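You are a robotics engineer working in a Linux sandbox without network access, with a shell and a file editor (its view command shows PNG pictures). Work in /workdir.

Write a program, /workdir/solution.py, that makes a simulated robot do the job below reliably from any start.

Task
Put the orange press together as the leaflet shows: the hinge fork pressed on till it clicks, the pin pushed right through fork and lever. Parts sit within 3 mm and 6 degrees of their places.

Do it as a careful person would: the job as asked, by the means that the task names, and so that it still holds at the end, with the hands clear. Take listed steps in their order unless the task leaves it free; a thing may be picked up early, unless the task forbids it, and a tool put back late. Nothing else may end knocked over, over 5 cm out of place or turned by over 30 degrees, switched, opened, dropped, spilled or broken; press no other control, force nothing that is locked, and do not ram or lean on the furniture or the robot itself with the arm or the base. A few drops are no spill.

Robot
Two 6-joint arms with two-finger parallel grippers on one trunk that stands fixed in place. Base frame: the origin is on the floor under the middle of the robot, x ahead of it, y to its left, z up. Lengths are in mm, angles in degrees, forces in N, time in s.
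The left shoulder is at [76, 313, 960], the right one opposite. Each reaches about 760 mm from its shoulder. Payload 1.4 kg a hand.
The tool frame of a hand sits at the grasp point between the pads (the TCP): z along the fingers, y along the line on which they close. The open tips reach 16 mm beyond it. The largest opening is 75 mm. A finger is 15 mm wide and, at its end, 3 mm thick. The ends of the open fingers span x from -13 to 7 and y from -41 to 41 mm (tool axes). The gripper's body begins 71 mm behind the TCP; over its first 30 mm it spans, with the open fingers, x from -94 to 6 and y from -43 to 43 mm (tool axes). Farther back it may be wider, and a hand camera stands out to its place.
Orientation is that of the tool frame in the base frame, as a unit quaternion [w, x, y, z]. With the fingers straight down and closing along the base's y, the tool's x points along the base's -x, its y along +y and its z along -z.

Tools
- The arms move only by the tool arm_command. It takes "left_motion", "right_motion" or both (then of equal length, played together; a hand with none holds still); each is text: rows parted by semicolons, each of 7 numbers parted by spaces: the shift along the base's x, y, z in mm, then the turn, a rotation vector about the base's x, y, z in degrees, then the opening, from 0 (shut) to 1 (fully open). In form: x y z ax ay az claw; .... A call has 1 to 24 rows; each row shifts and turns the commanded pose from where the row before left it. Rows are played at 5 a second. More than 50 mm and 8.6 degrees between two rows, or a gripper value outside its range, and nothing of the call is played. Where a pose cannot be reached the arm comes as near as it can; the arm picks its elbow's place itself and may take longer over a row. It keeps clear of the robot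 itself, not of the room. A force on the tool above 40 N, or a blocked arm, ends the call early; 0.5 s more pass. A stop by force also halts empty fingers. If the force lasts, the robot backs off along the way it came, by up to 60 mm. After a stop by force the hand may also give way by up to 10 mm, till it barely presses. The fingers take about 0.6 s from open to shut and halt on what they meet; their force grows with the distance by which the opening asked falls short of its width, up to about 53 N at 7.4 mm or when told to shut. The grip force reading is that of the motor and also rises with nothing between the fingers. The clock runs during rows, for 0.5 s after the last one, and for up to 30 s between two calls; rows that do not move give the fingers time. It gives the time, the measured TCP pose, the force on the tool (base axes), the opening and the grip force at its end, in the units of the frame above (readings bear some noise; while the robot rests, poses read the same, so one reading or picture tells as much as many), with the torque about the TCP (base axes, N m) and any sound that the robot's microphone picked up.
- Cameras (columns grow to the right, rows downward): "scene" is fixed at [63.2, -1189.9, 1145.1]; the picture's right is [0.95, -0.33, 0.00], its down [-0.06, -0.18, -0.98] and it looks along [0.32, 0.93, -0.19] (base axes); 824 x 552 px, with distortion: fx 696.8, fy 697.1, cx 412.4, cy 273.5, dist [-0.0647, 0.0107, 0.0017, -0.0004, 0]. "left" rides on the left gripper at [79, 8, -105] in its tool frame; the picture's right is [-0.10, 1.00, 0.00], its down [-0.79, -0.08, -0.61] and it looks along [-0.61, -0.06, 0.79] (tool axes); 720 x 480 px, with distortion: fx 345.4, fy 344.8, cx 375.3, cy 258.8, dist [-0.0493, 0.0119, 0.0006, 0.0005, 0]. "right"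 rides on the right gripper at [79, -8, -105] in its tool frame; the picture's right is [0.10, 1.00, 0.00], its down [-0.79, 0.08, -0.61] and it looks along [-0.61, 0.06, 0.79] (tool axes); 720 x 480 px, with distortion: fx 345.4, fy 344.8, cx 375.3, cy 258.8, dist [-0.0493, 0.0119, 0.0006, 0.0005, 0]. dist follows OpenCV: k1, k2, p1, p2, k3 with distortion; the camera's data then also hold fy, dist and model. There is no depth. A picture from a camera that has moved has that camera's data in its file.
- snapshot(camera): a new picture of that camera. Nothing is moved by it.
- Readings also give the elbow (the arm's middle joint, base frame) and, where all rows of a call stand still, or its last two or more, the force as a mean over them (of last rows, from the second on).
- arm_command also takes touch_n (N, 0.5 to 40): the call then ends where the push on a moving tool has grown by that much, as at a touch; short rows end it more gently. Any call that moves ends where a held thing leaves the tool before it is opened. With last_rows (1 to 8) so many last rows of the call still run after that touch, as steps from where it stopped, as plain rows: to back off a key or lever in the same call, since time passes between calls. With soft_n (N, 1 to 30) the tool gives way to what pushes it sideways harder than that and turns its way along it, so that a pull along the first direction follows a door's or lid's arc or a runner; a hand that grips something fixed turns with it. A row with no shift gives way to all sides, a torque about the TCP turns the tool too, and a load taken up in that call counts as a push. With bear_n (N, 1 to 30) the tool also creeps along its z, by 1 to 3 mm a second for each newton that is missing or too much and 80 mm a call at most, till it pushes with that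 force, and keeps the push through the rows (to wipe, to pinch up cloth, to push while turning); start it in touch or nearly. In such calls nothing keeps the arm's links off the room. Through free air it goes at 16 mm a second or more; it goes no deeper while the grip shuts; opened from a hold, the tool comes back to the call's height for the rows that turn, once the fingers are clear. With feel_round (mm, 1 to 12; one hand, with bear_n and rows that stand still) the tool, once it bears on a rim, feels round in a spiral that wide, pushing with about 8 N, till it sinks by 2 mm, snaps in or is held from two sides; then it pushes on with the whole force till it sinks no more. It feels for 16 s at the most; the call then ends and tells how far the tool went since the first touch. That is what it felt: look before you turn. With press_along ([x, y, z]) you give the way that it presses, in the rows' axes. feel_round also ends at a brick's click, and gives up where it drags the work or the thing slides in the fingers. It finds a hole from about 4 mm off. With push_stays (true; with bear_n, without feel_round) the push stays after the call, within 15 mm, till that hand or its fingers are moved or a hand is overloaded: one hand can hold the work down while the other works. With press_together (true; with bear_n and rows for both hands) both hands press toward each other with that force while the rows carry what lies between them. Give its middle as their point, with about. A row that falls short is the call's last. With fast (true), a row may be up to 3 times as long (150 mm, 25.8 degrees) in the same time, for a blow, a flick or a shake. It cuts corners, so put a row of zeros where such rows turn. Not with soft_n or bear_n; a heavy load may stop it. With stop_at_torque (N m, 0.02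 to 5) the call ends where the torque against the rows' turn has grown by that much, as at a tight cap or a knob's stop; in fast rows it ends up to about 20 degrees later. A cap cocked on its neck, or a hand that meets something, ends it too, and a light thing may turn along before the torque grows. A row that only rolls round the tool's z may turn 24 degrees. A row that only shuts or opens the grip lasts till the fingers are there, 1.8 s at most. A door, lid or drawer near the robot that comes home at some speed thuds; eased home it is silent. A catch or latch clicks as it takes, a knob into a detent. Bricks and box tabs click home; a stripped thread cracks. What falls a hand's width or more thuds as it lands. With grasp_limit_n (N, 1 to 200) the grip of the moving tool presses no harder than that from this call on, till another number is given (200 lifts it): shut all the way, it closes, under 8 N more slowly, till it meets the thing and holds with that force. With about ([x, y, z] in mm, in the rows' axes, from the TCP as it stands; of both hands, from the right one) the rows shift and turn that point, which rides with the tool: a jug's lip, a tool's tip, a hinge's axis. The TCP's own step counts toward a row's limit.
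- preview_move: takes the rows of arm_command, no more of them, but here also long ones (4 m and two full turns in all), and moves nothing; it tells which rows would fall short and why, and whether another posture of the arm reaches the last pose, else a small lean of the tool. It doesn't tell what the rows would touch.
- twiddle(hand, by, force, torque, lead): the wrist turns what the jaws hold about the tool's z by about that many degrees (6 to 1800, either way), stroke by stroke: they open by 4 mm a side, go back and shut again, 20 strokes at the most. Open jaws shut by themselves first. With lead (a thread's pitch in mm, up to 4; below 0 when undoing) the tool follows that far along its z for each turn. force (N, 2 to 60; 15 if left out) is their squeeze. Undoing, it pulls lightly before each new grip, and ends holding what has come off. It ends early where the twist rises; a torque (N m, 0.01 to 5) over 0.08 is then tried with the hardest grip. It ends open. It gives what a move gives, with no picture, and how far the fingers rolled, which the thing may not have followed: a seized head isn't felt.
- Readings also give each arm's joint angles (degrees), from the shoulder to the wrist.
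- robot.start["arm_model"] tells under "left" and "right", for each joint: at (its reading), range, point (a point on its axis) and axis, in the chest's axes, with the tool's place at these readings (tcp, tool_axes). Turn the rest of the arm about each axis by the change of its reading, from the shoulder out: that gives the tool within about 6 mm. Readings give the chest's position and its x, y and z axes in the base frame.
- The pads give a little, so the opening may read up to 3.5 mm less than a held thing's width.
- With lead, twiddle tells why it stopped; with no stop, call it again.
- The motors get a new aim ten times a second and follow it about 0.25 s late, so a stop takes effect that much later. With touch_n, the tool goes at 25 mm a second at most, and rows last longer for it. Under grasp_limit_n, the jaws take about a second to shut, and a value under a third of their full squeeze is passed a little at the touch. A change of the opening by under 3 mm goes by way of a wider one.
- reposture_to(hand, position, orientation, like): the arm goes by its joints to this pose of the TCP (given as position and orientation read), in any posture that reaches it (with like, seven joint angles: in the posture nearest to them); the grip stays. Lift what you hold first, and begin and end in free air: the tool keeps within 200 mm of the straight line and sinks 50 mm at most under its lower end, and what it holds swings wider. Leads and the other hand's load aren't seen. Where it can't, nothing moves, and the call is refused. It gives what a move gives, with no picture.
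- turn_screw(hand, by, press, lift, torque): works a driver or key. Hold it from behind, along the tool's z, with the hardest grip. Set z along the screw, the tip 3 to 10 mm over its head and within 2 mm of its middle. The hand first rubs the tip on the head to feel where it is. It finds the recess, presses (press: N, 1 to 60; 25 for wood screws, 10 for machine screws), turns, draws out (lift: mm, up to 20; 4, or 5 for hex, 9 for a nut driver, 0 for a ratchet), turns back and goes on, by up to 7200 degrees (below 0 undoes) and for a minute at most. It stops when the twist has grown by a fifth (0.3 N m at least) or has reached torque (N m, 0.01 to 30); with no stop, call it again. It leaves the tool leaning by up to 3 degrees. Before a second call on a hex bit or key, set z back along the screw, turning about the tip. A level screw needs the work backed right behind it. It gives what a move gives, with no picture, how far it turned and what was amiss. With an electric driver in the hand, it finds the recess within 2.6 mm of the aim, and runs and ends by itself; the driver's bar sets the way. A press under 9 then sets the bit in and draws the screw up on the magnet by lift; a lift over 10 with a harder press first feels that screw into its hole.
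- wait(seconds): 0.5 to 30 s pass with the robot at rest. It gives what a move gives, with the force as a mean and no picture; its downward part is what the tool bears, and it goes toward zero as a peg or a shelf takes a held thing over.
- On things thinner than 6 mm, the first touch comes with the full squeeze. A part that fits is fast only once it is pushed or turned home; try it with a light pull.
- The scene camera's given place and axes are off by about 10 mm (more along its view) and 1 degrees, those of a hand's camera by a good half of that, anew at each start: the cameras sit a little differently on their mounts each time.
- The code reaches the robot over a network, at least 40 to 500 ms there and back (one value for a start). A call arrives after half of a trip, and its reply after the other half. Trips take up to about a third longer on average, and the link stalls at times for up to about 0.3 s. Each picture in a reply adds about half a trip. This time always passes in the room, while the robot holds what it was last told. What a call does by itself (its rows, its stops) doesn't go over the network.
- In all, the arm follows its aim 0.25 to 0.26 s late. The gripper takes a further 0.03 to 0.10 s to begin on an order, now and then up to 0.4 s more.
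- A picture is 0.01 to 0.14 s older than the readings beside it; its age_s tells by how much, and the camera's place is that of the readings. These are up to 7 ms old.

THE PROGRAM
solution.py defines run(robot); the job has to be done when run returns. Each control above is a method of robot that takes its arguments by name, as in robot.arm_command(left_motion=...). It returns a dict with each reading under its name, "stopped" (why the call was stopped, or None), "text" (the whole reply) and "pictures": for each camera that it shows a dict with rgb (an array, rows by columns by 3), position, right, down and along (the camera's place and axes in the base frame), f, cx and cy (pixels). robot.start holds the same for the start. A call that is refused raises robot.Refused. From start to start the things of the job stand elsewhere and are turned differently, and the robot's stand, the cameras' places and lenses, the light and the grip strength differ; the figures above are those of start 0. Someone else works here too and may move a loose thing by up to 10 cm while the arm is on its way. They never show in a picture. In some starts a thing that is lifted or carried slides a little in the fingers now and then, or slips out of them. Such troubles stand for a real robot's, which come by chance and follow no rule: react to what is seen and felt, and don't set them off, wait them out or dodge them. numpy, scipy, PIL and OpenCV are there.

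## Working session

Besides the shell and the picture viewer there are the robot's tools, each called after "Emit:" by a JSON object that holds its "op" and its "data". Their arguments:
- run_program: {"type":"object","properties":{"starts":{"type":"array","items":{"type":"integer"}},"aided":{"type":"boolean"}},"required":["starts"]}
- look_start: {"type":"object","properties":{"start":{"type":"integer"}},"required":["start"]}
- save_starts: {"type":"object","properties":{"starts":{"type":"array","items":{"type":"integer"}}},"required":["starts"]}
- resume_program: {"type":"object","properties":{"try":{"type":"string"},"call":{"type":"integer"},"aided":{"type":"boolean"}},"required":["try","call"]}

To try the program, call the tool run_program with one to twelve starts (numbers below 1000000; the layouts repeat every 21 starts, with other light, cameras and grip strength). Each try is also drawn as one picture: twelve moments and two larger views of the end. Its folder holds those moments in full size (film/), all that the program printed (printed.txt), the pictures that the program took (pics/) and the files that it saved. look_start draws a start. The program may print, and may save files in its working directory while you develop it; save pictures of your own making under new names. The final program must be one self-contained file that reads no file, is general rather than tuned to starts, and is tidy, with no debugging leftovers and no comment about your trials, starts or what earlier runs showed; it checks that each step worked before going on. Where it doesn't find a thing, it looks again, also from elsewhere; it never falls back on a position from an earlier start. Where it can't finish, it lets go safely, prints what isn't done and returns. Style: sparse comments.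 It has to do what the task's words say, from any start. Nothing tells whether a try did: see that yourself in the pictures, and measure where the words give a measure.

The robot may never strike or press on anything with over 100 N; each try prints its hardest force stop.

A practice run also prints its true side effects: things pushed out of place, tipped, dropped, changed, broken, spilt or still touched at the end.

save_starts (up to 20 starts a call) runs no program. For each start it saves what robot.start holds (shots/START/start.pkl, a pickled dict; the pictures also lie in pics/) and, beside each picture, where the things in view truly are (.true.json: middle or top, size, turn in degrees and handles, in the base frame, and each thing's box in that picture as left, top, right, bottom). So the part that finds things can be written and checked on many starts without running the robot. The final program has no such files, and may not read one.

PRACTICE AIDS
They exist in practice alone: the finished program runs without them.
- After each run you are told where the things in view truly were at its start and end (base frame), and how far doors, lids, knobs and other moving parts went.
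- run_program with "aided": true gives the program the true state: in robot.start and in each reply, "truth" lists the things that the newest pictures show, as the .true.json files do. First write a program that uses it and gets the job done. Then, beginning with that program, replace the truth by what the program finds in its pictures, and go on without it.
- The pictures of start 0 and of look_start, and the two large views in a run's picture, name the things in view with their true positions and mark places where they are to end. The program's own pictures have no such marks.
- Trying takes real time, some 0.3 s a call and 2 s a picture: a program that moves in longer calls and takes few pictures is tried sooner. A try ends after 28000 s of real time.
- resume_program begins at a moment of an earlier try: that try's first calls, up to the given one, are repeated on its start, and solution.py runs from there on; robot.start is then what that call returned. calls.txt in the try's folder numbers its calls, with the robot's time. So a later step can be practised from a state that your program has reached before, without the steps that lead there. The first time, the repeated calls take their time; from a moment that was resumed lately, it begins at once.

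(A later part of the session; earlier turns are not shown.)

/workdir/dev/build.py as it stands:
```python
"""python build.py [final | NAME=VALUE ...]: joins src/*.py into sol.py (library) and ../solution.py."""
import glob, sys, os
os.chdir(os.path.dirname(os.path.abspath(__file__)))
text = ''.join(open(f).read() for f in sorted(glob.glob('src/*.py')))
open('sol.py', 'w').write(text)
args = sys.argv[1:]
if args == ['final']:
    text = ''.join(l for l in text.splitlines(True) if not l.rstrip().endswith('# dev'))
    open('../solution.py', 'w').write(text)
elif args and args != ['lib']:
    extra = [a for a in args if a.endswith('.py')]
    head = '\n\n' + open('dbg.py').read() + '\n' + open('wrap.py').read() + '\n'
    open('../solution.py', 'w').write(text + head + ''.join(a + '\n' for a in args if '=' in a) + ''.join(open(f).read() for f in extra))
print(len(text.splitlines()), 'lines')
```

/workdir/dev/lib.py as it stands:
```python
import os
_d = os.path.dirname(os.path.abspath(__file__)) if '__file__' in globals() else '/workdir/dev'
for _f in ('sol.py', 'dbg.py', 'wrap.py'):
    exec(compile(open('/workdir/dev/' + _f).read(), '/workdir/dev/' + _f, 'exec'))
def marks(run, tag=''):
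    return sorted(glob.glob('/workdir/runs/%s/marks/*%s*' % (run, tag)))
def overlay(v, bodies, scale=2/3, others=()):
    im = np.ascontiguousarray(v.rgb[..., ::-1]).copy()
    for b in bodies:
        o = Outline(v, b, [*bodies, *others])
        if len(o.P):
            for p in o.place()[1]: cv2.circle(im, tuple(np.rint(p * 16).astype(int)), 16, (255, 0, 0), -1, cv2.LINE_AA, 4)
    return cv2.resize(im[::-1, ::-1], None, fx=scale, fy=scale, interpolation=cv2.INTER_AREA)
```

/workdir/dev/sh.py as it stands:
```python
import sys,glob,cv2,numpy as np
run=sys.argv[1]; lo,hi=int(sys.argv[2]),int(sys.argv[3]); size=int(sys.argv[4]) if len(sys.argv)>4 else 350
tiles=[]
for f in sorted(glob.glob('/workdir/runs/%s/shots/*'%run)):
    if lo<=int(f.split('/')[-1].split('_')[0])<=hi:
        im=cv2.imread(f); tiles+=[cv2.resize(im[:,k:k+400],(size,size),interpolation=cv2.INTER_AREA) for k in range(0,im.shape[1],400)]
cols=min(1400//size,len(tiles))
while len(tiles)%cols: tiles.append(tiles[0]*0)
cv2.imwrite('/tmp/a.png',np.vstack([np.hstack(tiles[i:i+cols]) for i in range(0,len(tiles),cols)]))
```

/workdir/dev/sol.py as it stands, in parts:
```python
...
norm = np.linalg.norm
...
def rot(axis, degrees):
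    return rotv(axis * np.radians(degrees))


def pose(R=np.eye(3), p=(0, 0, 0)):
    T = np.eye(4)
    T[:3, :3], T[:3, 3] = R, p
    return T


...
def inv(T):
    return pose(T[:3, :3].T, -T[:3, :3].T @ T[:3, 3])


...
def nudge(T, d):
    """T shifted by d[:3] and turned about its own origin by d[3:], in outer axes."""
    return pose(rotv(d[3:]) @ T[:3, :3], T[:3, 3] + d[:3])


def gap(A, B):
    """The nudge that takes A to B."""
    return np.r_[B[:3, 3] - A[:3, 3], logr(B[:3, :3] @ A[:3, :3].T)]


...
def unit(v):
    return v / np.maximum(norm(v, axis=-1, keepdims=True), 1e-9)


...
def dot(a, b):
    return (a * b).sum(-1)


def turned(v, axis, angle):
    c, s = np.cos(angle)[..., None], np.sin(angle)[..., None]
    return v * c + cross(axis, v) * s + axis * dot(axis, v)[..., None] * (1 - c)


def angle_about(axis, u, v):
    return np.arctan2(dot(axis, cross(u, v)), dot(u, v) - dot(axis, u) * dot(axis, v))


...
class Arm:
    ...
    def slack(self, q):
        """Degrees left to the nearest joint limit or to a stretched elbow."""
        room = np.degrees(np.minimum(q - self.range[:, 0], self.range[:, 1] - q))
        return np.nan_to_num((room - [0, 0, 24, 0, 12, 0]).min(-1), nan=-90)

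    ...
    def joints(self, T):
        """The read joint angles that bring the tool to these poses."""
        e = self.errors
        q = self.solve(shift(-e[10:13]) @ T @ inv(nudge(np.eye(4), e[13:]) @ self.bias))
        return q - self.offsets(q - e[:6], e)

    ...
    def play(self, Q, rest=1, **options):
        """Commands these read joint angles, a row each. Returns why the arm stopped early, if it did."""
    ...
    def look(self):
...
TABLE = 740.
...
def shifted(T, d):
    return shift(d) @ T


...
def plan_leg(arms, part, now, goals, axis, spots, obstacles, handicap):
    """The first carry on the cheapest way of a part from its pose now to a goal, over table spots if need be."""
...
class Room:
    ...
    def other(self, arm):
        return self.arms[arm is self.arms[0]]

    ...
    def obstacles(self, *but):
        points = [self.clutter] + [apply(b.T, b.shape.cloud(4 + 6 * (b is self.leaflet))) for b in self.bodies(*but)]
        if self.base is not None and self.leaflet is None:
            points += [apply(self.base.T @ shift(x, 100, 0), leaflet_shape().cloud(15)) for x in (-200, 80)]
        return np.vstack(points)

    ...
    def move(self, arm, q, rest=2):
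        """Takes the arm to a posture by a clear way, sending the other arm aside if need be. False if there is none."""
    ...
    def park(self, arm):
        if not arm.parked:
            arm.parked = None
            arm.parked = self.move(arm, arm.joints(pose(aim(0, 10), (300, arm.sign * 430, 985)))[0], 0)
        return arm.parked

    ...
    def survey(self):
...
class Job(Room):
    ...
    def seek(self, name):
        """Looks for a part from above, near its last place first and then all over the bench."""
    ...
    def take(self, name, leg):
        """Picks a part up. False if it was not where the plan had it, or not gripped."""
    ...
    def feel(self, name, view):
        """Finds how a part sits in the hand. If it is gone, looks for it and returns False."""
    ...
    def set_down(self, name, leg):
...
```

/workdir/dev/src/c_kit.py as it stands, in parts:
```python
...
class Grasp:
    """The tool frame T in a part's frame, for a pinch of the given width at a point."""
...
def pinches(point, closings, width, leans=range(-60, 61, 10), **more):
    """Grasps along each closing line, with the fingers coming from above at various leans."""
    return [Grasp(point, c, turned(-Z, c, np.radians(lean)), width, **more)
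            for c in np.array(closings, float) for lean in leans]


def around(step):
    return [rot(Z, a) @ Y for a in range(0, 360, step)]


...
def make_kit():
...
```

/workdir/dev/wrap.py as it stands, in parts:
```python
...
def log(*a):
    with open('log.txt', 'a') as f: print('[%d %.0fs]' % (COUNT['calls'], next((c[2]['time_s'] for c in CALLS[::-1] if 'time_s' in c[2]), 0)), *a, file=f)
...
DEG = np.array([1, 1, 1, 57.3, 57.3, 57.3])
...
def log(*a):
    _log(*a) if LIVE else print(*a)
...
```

View /tmp/a.png

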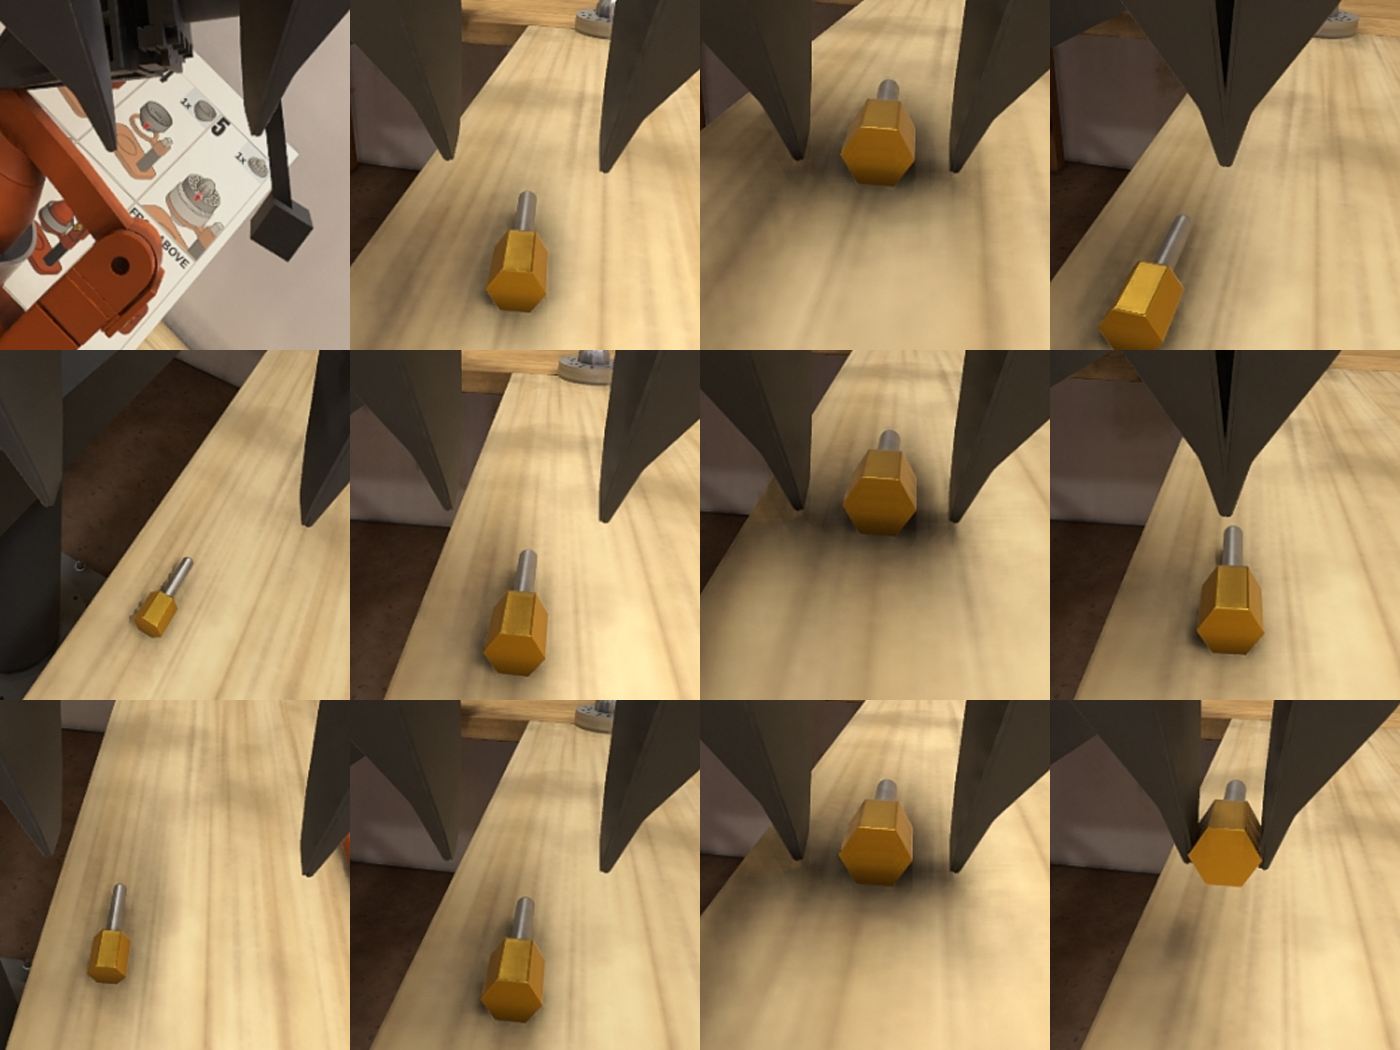

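```bash
cd /workdir/dev
cat > x4.py <<'E'

import copy
def low(point, closings, width, floor, gap_, leans, roll=0, spare=24):
    out = []
    for c in np.array(closings, float):
        for lean in leans:
            a = np.radians(lean)
            d = (point[2] - (floor + gap_ + 6.3 * abs(np.sin(a)))) / np.cos(a)
            out.append(Grasp(point, c, turned(-Z, c, a), width, deep=16 - d, spare=spare))
    return out
def flats(leans, d):
    return [Grasp((0, -12, 0), rot(Y, r) @ c, rot(Y, r) @ turned(-Z, c, np.radians(l)), 18, deep=16 - d, spare=10) for c in (X, -X) for l in leans for r in (30, -30)]
def trial(job, tag, name, grasps, limit=200, raise_=3):
    part = copy.copy(job.kit[name]); part.way = -Z; part.travel = 20
    part.grasps = [copy.copy(g) for g in grasps]
    for g in part.grasps: g.true = g.T; g.T = shifted(g.T, raise_ * Z)
    if name not in job.parts: job.seek(name)
    for _ in range(3):
        body = job.parts[name]
        leg = plan_leg(job.arms, part, body.T, [body.T], -Z, [], job.obstacles(body), lambda arm: 0)
        if leg is None: log('RESULT', tag, 'no plan'); return
        leg.grasp = copy.copy(leg.grasp); leg.grasp.T = leg.grasp.true
        arm = leg.arm
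        job.park(job.other(arm))
        arm.play([], 1, grasp_limit_n=limit)
        arm.pinch = None
        if job.take(name, leg): break
        if arm.pinch is not None: log('RESULT', tag, 'lost at lift', arm.pinch); return
    else:
        log('RESULT', tag, 'not taken'); return
    h0, w0 = arm.hold.copy(), arm.width
    d0 = gap(np.eye(4), arm.hold @ leg.grasp.T) * DEG
    T = arm.tool
    for k in range(2):
        for dz, dx, yaw in ((50, 50, 25), (20, 20, -25)):
            q = arm.joints(nudge(T, np.r_[dx, 0, dz, 0, 0, np.radians(yaw)]))[0]
            if arm.slack(q) > 3: job.move(arm, q)
    w1 = arm.width
    if not job.feel(name, arm.look()): log('RESULT', tag, 'lost in carry', arm.pinch, w0); return
    log('RESULT', tag, 'ok', arm.pinch, w0, w1, d0, gap(np.eye(4), arm.hold @ inv(h0)) * DEG)
    leg.target = pose(rot(Z, np.degrees(angle_about(Z, X, leg.target[:3, 0]))), (*leg.target[:2, 3], TABLE + part.rests[0][2, 3]))
    job.set_down(name, leg)
def work(job):
    job.survey()
    P = (0, -12, 0)
    for rep in range(2):
        for tag, name, g, limit in (
            ('S vertical', 'strainer', low((0, 0, 27), around(20), 38, 19, 1, [0], spare=18), 200),
            ('S lean30', 'strainer', low((0, 0, 27), around(20), 38, 19, 1, [30, -30], spare=18), 200),
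            ('S lean30 20N', 'strainer', low((0, 0, 27), around(20), 38, 19, 1, [30, -30], spare=18), 20),
            ('S old', 'strainer', pinches((0, 0, 29), around(20), 38, [30, -30], deep=11, spare=18), 200),
            ('P vertical', 'pin', low(P, (X, -X), 20, -9, .3, [0]), 200),
            ('P lean30', 'pin', low(P, (X, -X), 20, -9, .3, [30, -30]), 200),
            ('P lean30 15N', 'pin', low(P, (X, -X), 20, -9, .3, [30, -30]), 15),
            ('P old', 'pin', pinches((0, -13, 1.5), (X, -X), 20, [30, -30], deep=11), 200)):
            if rep or 'old' not in tag:
                try: trial(job, tag, name, g, limit)
                except Stuck as e: log('RESULT', tag, 'stuck', e)
Job.work = work
E
python build.py x4.py
```

```text
1617 lines
```

Emit:
{"op": "run_program", "data": {"starts": [1,2,5,7]}}

```text
start 1: the program ran to its end; ended at 637 s after 383 calls; force stops 0; side effects: none; picture: runs/014_start1/film.png
truly, at the start (base frame, mm): column sleeve middle [254.0, -203.0, 777.0], turned 14.0 degrees; ring bracket middle [468.0, -287.0, 757.0], turned -135.0 degrees; juice funnel middle [622.0, 306.0, 771.0], turned 6.0 degrees; cone strainer middle [316.0, 342.0, 765.0], turned -29.0 degrees; press lever middle [388.0, 176.0, 774.0], turned 162.0 degrees; hinge pin middle [279.0, -75.0, 749.0], turned 5.0 degrees; hinge fork middle [265.0, -349.0, 768.0], turned 167.0 degrees; orange press base middle [465.0, -48.0, 812.0], turned -90.0 degrees; orange press leaflet middle [699.0, 26.0, 873.0], turned -89.0 degrees; clay griddle middle [340.0, -530.0, 755.0], turned -70.0 degrees
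truly, at the end (base frame, mm): column sleeve middle [254.0, -203.0, 777.0], turned 14.0 degrees; ring bracket middle [468.0, -287.0, 757.0], turned -135.0 degrees; juice funnel middle [622.0, 306.0, 771.0], turned 6.0 degrees; cone strainer middle [307.0, 348.0, 765.0], turned -31.0 degrees; press lever middle [388.0, 176.0, 774.0], turned 162.0 degrees; hinge pin middle [283.0, -80.0, 749.0], turned 7.0 degrees; hinge fork middle [265.0, -349.0, 768.0], turned 167.0 degrees; orange press base middle [465.0, -48.0, 812.0], turned -90.0 degrees; clay griddle middle [340.0, -530.0, 755.0], turned -70.0 degrees; pot frame middle [525.0, -510.0, 750.0], turned -90.0 degrees; brazier base middle [391.0, -735.0, 799.0], turned -90.0 degrees; orange press leaflet middle [699.0, 26.0, 873.0], turned -89.0 degrees
done
cpu 44 []

start 2: the program ran to its end; ended at 633 s after 375 calls; force stops 0; side effects: none; picture: runs/014_start2/film.png
truly, at the start (base frame, mm): column sleeve middle [468.0, -69.0, 777.0], turned 153.0 degrees; ring bracket middle [584.0, -239.0, 757.0], turned 166.0 degrees; juice funnel middle [690.0, 259.0, 771.0], turned 174.0 degrees; cone strainer middle [477.0, 318.0, 765.0], turned -19.0 degrees; press lever middle [447.0, 126.0, 774.0], turned 179.0 degrees; hinge pin middle [433.0, -142.0, 749.0], turned 18.0 degrees; hinge fork middle [420.0, -221.0, 768.0], turned 73.0 degrees; clay griddle middle [440.0, -530.0, 755.0], turned -70.0 degrees; banana leaf tamale middle [240.0, 716.0, 760.0], turned 2.0 degrees; corn husk tamale middle [310.0, 716.0, 760.0], turned 1.0 degrees; banana leaf tamale middle [378.0, 716.0, 760.0], turned 2.0 degrees; corn husk tamale middle [450.0, 716.0, 760.0], turned -1.0 degrees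; tamale tray middle [345.0, 780.0, 746.0], turned 0.0 degrees; brazier base middle [491.0, -735.0, 799.0], turned -90.0 degrees; pot frame middle [625.0, -510.0, 750.0], turned -90.0 degrees; banana leaf tamale middle [313.0, 846.0, 760.0], turned -2.0 degrees
truly, at the end (base frame, mm): column sleeve middle [468.0, -69.0, 777.0], turned 153.0 degrees; ring bracket middle [584.0, -239.0, 757.0], turned 166.0 degrees; juice funnel middle [690.0, 259.0, 771.0], turned 174.0 degrees; cone strainer middle [480.0, 331.0, 765.0], turned -19.0 degrees; press lever middle [447.0, 126.0, 774.0], turned 179.0 degrees; hinge pin middle [442.0, -150.0, 749.0], turned 21.0 degrees; hinge fork middle [420.0, -221.0, 768.0], turned 73.0 degrees; orange press base middle [565.0, -48.0, 812.0], turned -90.0 degrees; corn husk tamale middle [310.0, 716.0, 760.0], turned 1.0 degrees; banana leaf tamale middle [240.0, 716.0, 760.0], turned 2.0 degrees; banana leaf tamale middle [378.0, 716.0, 760.0], turned 2.0 degrees; clay griddle middle [440.0, -530.0, 755.0], turned -70.0 degrees; orange press leaflet middle [787.0, -26.0, 873.0], turned -90.0 degrees; pot frame middle [625.0, -510.0, 750.0], turned -90.0 degrees; tamale tray middle [345.0, 780.0, 746.0], turned 0.0 degrees
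done
cpu 43 []

start 5: the program ran to its end; ended at 737 s after 413 calls; force stops 0; side effects: none; picture: runs/014_start5/film.png
truly, at the start (base frame, mm): column sleeve middle [380.0, -131.0, 777.0], turned -165.0 degrees; ring bracket middle [593.0, -295.0, 757.0], turned 114.0 degrees; juice funnel middle [665.0, 327.0, 771.0], turned -37.0 degrees; cone strainer middle [414.0, 269.0, 765.0], turned -69.0 degrees; press lever middle [508.0, 154.0, 774.0], turned -179.0 degrees; hinge pin middle [435.0, -95.0, 749.0], turned 174.0 degrees; hinge fork middle [421.0, -284.0, 768.0], turned -178.0 degrees; clay griddle middle [440.0, -530.0, 755.0], turned -70.0 degrees; orange press base middle [565.0, -48.0, 812.0], turned -90.0 degrees; brazier base middle [491.0, -735.0, 799.0], turned -90.0 degrees; pot frame middle [625.0, -510.0, 750.0], turned -90.0 degrees
truly, at the end (base frame, mm): column sleeve middle [378.0, -133.0, 777.0], turned -164.0 degrees; ring bracket middle [593.0, -295.0, 757.0], turned 114.0 degrees; juice funnel middle [665.0, 327.0, 771.0], turned -37.0 degrees; cone strainer middle [408.0, 278.0, 765.0], turned -64.0 degrees; press lever middle [508.0, 154.0, 774.0], turned -179.0 degrees; hinge pin middle [428.0, -99.0, 749.0], turned 172.0 degrees; hinge fork middle [421.0, -284.0, 768.0], turned -178.0 degrees; orange press base middle [565.0, -48.0, 812.0], turned -90.0 degrees; orange press leaflet middle [795.0, -30.0, 873.0], turned -95.0 degrees; banana leaf tamale middle [378.0, 716.0, 760.0], turned 2.0 degrees; corn husk tamale middle [450.0, 716.0, 760.0], turned -1.0 degrees; tamale tray middle [345.0, 780.0, 746.0], turned 0.0 degrees; clay griddle middle [440.0, -530.0, 755.0], turned -70.0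 degrees
done
cpu 46 []

start 7: the program ran to its end; ended at 686 s after 394 calls; force stops 0; side effects: none; picture: runs/014_start7/film.png
truly, at the start (base frame, mm): column sleeve middle [357.0, -220.0, 777.0], turned 67.0 degrees; ring bracket middle [485.0, -284.0, 757.0], turned 26.0 degrees; juice funnel middle [614.0, 317.0, 771.0], turned 163.0 degrees; cone strainer middle [459.0, 308.0, 765.0], turned 71.0 degrees; press lever middle [477.0, 166.0, 774.0], turned -172.0 degrees; hinge pin middle [395.0, -107.0, 749.0], turned -173.0 degrees; hinge fork middle [359.0, -322.0, 768.0], turned -41.0 degrees; orange press base middle [565.0, 2.0, 812.0], turned -90.0 degrees; banana leaf tamale middle [240.0, 766.0, 760.0], turned 2.0 degrees; corn husk tamale middle [310.0, 766.0, 760.0], turned 1.0 degrees; banana leaf tamale middle [378.0, 766.0, 760.0], turned 2.0 degrees; clay griddle middle [440.0, -480.0, 755.0], turned -70.0 degrees; corn husk tamale middle [450.0, 766.0, 760.0], turned -1.0 degrees
truly, at the end (base frame, mm): column sleeve middle [357.0, -220.0, 777.0], turned 67.0 degrees; ring bracket middle [485.0, -284.0, 757.0], turned 26.0 degrees; juice funnel middle [614.0, 317.0, 771.0], turned 163.0 degrees; cone strainer middle [434.0, 245.0, 765.0], turned 88.0 degrees; press lever middle [477.0, 166.0, 774.0], turned -172.0 degrees; hinge pin middle [391.0, -112.0, 749.0], turned -158.0 degrees; hinge fork middle [359.0, -322.0, 768.0], turned -41.0 degrees; orange press base middle [565.0, 2.0, 812.0], turned -90.0 degrees; clay griddle middle [440.0, -480.0, 755.0], turned -70.0 degrees; orange press leaflet middle [781.0, 24.0, 873.0], turned -90.0 degrees
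done
cpu 46 []
```

```bash
cd /workdir/runs; for s in 1 2 5 7; do echo start $s; grep -E "RESULT|fell short|no way" 014_start$s/log.txt | cut -c1-200; done
```

```text
start 1
[60 140s] RESULT S vertical ok 38.8 38.8 38.8 [-0.5 -0.7 -0.4 -0.3  0.3 -0.3] [-0.  -0.  -0.  -0.   0.1  0.2]
[83 176s] RESULT S lean30 ok 37.3 37.3 37.3 [-1.2 -0.2 -0.4  0.7  0.9  0.5] [-0.2 -0.1 -0.1 -0.2  0.4 -0.2]
[106 211s] RESULT S lean30 20N ok 37.8 37.8 37.1 [-1.4 -0.3 -0.3  0.7  1.6  0. ] [-3.2 -0.2  5.8 -1.1 -0.4 -1.3]
[134 257s] RESULT P vertical ok 19.9 19.9 19.9 [ 0.4 -0.3  1.2 -0.4  0.  -0.6] [ 0.2  0.1 -0.2  0.3  0.2  0.1]
[161 303s] RESULT P lean30 ok 19.5 19.5 19.5 [ 0.9 -0.7  0.6  0.  -0.4 -1.6] [ 0.3  0.  -0.2 -0.4  0.6  0.1]
[188 343s] RESULT P lean30 15N ok 20.3 20.3 20.3 [ 3.1 -0.8 -0.7  0.   0.6 -1.6] [ 0.4  0.1 -0.4  0.1  0.3 -0. ]
[213 376s] RESULT S vertical lost at lift 38.8
[228 401s] RESULT S lean30 ok 37.8 37.8 37.8 [-1.4 -0.1 -0.4  0.8  1.5 -0.1] [-0.  -0.1  0.  -0.1 -0.1 -0.1]
[252 437s] RESULT S lean30 20N ok 38.1 38.1 38.1 [-1.6 -0.2 -0.3  0.5  1.2  0.3] [-0.1 -0.1 -0.1 -0.2  0.1 -0.2]
[277 468s] RESULT S old lost at lift 38.6
[299 505s] RESULT P vertical ok 19.5 19.5 19.5 [-1.  -0.2  1.5 -0.8 -0.8 -0.6] [ 0.4  0.  -0.6  0.4  0.4  0.3]
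[324 550s] RESULT P lean30 ok 19.5 19.2 19.2 [ 1.6 -0.7  0.8  0.3  0.1 -1.2] [ 0.3 -0.  -0.2 -0.4  0.4 -0.1]
[348 587s] RESULT P lean30 15N ok 20.0 20.0 20.0 [ 1.5 -0.7  0.2  0.2  0.2 -1.5] [ 0.1 -0.1 -0.  -0.3  0.2  0.2]
[373 624s] RESULT P old ok 19.3 19.3 19.3 [ 1.5 -0.7  0.1 -0.3  0.3 -1.7] [ 0.2 -0.1 -0.3 -0.2  0.1  0.2]
start 2
[57 142s] RESULT S vertical ok 38.3 38.3 38.3 [-0.3  0.   0.1 -0.2 -0.2 -0.1] [ 0.  -0.   0.  -0.  -0.   0.3]
[86 194s] RESULT S lean30 ok 38.6 38.6 38.6 [ 1.5  0.1 -1.   0.1 -0.   0.6] [0.  0.  0.  0.3 0.1 0.5]
[113 240s] RESULT S lean30 20N ok 38.7 38.7 38.5 [ 1.1  0.1 -0.8 -0.2 -0.2  0. ] [ 1.3 -0.2 -0.3 -0.5 -0.2  0.5]
[123 254s] RESULT P vertical no plan
[147 288s] RESULT P lean30 ok 19.8 19.8 19.8 [ 0.2 -0.   1.3 -0.4  0.4  0.5] [ 0.5 -0.1 -0.1  0.2 -0.8 -0.3]
[178 329s] RESULT P lean30 15N ok 20.0 20.0 20.0 [-0.1  0.   1.3 -0.1  0.3  0.4] [ 0.5 -0.  -0.1  0.5 -0.8 -0.6]
[200 364s] RESULT S vertical ok 38.6 38.6 38.6 [-0.6  0.2 -0.2  0.3  0.2 -0.1] [ 0.  -0.   0.1  0.1 -0.1  0.1]
[232 418s] RESULT S lean30 ok 38.6 38.6 38.6 [ 0.7  0.1 -0.7 -0.  -0.2 -0.1] [ 0.  -0.   0.1  0.2  0.1  0.3]
[259 465s] RESULT S lean30 20N ok 38.7 38.7 38.7 [-0.5  0.2  0.   0.3 -0.2  0.6] [0.  0.  0.1 0.1 0.  0.2]
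[285 510s] RESULT S old ok 38.2 38.2 38.2 [ 0.   0.2 -0.5  0.  -0.2  0.1] [ 0.  -0.   0.   0.   0.1  0.1]
[295 525s] RESULT P vertical no plan
[319 559s] RESULT P lean30 ok 19.6 19.6 19.6 [ 0.9  0.1  0.8 -0.1  0.   0.5] [ 0.1 -0.   0.3  0.3 -0.8 -0.3]
[351 601s] RESULT P lean30 15N ok 20.3 20.3 20.3 [ 0.1  0.1  1.3 -0.1  0.1  0.3] [ 0.7 -0.  -0.4  0.4 -0.8 -0.3]
[375 633s] RESULT P old lost at lift 19.1
start 5
[60 149s] RESULT S vertical ok 38.3 38.3 38.3 [-1.2  0.1  0.1  0.  -0.1  0.4] [-0.  -0.  -0.1  0.   0.1  0.4]
[84 193s] RESULT S lean30 ok 37.2 37.2 37.2 [-0.9  0.   1.4 -0.2 -0.4  0.3] [ 0.1  0.1 -0.2  0.4 -0.1  0.4]
[108 234s] RESULT S lean30 20N ok 38.1 38.1 38.1 [-1.   0.1  0.1 -0.1 -0.1  0.1] [ 0.1  0.1 -0.2  0.2 -0.   0.1]
[135 281s] RESULT P vertical ok 19.9 19.4 19.4 [ 0.6 -0.2  0.9 -0.4 -0.6 -0.7] [ 0.   0.1  0.1  0.1 -0.2  0.2]
[160 324s] RESULT P lean30 ok 19.6 19.6 19.6 [ 0.8 -0.   0.8 -0.1  0.2 -0.3] [ 0.1  0.  -0.1  0.3  0.  -0.1]
[186 363s] RESULT P lean30 15N ok 20.0 20.0 20.0 [0.3 0.1 0.9 0.2 0.2 0.6] [-0.1 -0.   0.1  0.1 -0.1  0.2]
[212 406s] RESULT S vertical ok 37.7 37.7 37.7 [-0.4  0.   0.6 -0.2  0.1  0.2] [ 0.  -0.  -0.   0.  -0.   0.1]
[238 452s] RESULT S lean30 ok 37.1 37.1 37.1 [-1.8  0.1  0.6 -0.2 -0.2  0.2] [ 0.1  0.1 -0.2  0.2 -0.1 -0.1]
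[263 494s] RESULT S lean30 20N ok 37.9 37.9 37.9 [-0.4  0.2  0.5  0.3 -0.3  0.5] [ 0.1  0.  -0.2  0.  -0.1 -0.2]
[288 535s] RESULT S old ok 37.5 37.5 37.5 [-0.2  0.1  1.   0.4 -0.1  0.6] [ 0.   0.  -0.2  0.   0.1 -0.3]
[315 582s] RESULT P vertical ok 19.8 19.8 19.8 [-0.4 -0.1  0.8 -0.3 -0.7  0.3] [-0.   0.1  0.   0.4  0.2 -0.1]
[350 634s] RESULT P lean30 ok 19.5 19.5 19.5 [ 1.  -0.2  0.7 -0.9 -0.4 -0.4] [ 0.1 -0.  -0.1  0.2 -0.1  0.3]
[376 674s] RESULT P lean30 15N ok 20.2 20.2 20.2 [ 0.9  0.1 -0.1  0.1  0.4  0.5] [-0.3 -0.   0.6  0.  -0.5  0.1]
[403 724s] RESULT P old ok 19.4 19.4 19.4 [-1.  -0.  -1.1 -0.1  0.4 -0. ] [ 0.2  0.  -0.2  0.1 -0.  -0.2]
start 7
[64 149s] RESULT S vertical ok 37.4 37.4 37.4 [ 0.   0.1 -0.3 -0.2 -0.2 -0.1] [-0.1  0.  -0.   0.1  0.2 -0.4]
[87 191s] RESULT S lean30 ok 38.2 38.2 38.2 [-1.   0.1  0.1 -0.2  0.1  0.1] [ 0.1  0.1 -0.1  0.3  0.   0.2]
[112 232s] RESULT S lean30 20N ok 39.0 39.0 39.0 [-0.7  0.1 -0.3 -0.3  0.1 -0.3] [ 0.1  0.1 -0.1  0.2  0.   0.2]
[140 280s] RESULT P vertical ok 19.7 19.7 19.7 [ 1.2 -0.1  1.1 -0.7 -0.7  0.6] [ 0.   0.1  0.   0.4  0.1 -0.1]
[171 330s] RESULT P lean30 ok 19.6 19.6 19.6 [ 1.   0.2 -0.1  0.2  0.8  0.1] [ 0.   0.   0.1  0.  -0.4 -0.1]
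[199 381s] RESULT P lean30 15N ok 19.8 19.8 19.8 [ 1.1 -0.   0.2 -0.4  0.4  0.3] [-0.1  0.   0.1  0.1 -0.2 -0. ]
[220 412s] move fell short left stopped in row 1 (left hand): the held thing left the tool; the commanded pose is now the measured one (0.0, 0.0)
[226 422s] RESULT S vertical lost in carry 37.6 37.6
[242 453s] RESULT S lean30 ok 38.2 38.2 38.2 [-1.6  0.1  0.6 -0.3  0.1  0.3] [ 0.  -0.1 -0.1 -0.4  0.  -0.5]
[265 484s] RESULT S lean30 20N lost at lift 38.4
[281 511s] RESULT S old ok 38.0 38.0 38.0 [ 0.5  0.2 -0.8  0.2 -0.3 -0.2] [-0.   0.   0.1  0.3  0.   0.4]
[314 557s] RESULT P vertical lost at lift 19.5
[340 599s] RESULT P lean30 ok 19.2 19.2 19.2 [ 1.   0.  -0.4 -0.7  0.5  0.4] [ 0.1 -0.  -0.2  0.1 -0.1  0.2]
[367 642s] RESULT P lean30 15N lost at lift 19.9
[384 672s] RESULT P old ok 19.7 19.7 19.7 [ 2.   0.2  0.2  1.   0.3 -0.4] [-0.2 -0.   0.1 -0.1  0.1  0.5]
```

```bash
cd /workdir/dev
cat > /tmp/st.py <<'E'
exec(open('/workdir/dev/lib.py').read())
from scipy.spatial import ConvexHull
np.set_printoptions(precision=3)
kit=make_kit()
def com(shape, extra=()):
    t=shape.V[shape.F]; v=np.linalg.det(t)/6; m=v.sum(); c=(t.sum(1)/4*v[:,None]).sum(0)
    for vol,p in extra: m+=vol; c+=vol*np.array(p)
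    return c/m,m
for n,p in kit.items():
    c,m=com(p.shape,[(-75000,(-79,0,17))] if n=='lever' else ())
    if n=='pin': pass
    V=p.shape.V-c; H=ConvexHull(V)
    rng=np.random.default_rng(0); D=unit(rng.normal(size=(3000,3)))
    for it in range(4000):
        k=(D@V[H.vertices].T).argmax(1); s=V[H.vertices][k]
        g=s-D*dot(s,D)[:,None]
        D=unit(D-g/p.shape.radius*(.03 if it<3000 else .003))
    U=-D; out=[]
    if n in('funnel','strainer'): U=np.c_[norm(U[:,:2],axis=1),0*U[:,0],U[:,2]]
    for u in U:
        for o in out:
            if u@o[0]>.997: o[1]+=1; break
        else: out.append([u,1])
    print(n,'com',c,'vol',int(m))
    for u,k in sorted(out,key=lambda o:-o[1])[:12]:
        if k>15: print('   up',u,'%.0f%%'%(k/30),'h %.1f'%(-(V@u).min()))
E
python /tmp/st.py; python - <<'E'
import cv2,numpy as np,glob
fs=sorted(glob.glob('/workdir/runs/012_start1/shots/*'))
print([f.split('/')[-1] for f in fs])
E
python sh.py 012_start1 112 145 350
```

```text
sleeve com [ 0.  0. 37.] vol 25718
   up [-1.  0. -0.] 23% h 13.5
   up [ 1. -0. -0.] 22% h 13.5
   up [ 0. -1.  0.] 22% h 13.5
   up [-0.  1.  0.] 21% h 13.5
   up [ 0.001  0.001 -1.   ] 4% h 37.0
   up [-0.001  0.001  1.   ] 3% h 37.0
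   up [-0.707 -0.707  0.   ] 1% h 17.7
   up [0.707 0.707 0.   ] 1% h 17.7
   up [-0.707  0.707  0.   ] 1% h 17.7
   up [ 0.707 -0.707 -0.   ] 1% h 17.7
ring com [-39.985   0.      9.886] vol 44665
   up [ 0.213  0.001 -0.977] 40% h 18.1
   up [-0.001  0.     1.   ] 39% h 10.0
   up [-0.356 -0.935  0.   ] 10% h 33.5
   up [-0.356  0.934 -0.   ] 9% h 33.5
   up [-1.  0.  0.] 2% h 54.9
funnel com [ 0.     0.    36.223] vol 44032
   up [ 0.605 -0.     0.796] 46% h 34.3
   up [ 0. -0. -1.] 26% h 25.8
   up [1. 0. 0.] 26% h 46.8
   up [ 0. -0.  1.] 1% h 36.2
strainer com [-0.   -0.   12.81] vol 132007
   up [ 0.592 -0.    -0.806] 44% h 30.5
   up [0. 0. 1.] 35% h 12.8
   up [ 1.  0. -0.] 21% h 43.0
fork com [ 2.075  0.    21.223] vol 34837
   up [-0.001 -1.     0.012] 22% h 15.0
   up [ 1.    -0.     0.003] 22% h 16.9
   up [-0.001  1.     0.013] 22% h 15.0
   up [-1. -0. -0.] 13% h 18.7
   up [-0.001  0.     1.   ] 9% h 21.2
   up [-0.579  0.    -0.815] 6% h 29.2
   up [-0.9    0.     0.435] 5% h 20.6
   up [ 0.131  0.    -0.991] 1% h 34.0
lever com [-87.603  -0.     38.926] vol 119250
   up [-0.022  0.851 -0.525] 35% h 19.4
   up [-0.022 -0.85  -0.527] 35% h 19.4
   up [ 0. -0.  1.] 21% h 38.9
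   up [-0.056  0.    -0.998] 8% h 25.0
pin com [-0.    -4.574 -0.   ] vol 7950
   up [ 0.866 -0.    -0.5  ] 16% h 9.0
   up [-0.866  0.     0.5  ] 16% h 9.0
   up [ 0.866 -0.001  0.5  ] 16% h 9.0
   up [ 0.    -0.001 -1.   ] 16% h 9.0
   up [-0.866 -0.001 -0.5  ] 15% h 9.0
   up [-0.    -0.001  1.   ] 15% h 9.0
   up [-0.     1.    -0.001] 5% h 17.4
['083_respot.jpg', '089_respot.jpg', '092_feel.jpg', '094_feel.jpg', '098_measure.jpg', '103_measure.jpg', '106_measure.jpg', '109_measure.jpg', '115_respot.jpg', '119_respot.jpg', '122_feel.jpg', '124_feel.jpg', '128_measure.jpg', '132_measure.jpg', '136_measure.jpg', '139_measure.jpg', '142_measure.jpg', '149_respot.jpg', '155_respot.jpg', '158_feel.jpg', '160_feel.jpg', '163_measure.jpg', '169_measure.jpg', '173_measure.jpg', '176_measure.jpg', '179_measure.jpg', '186_respot.jpg', '190_respot.jpg']
```

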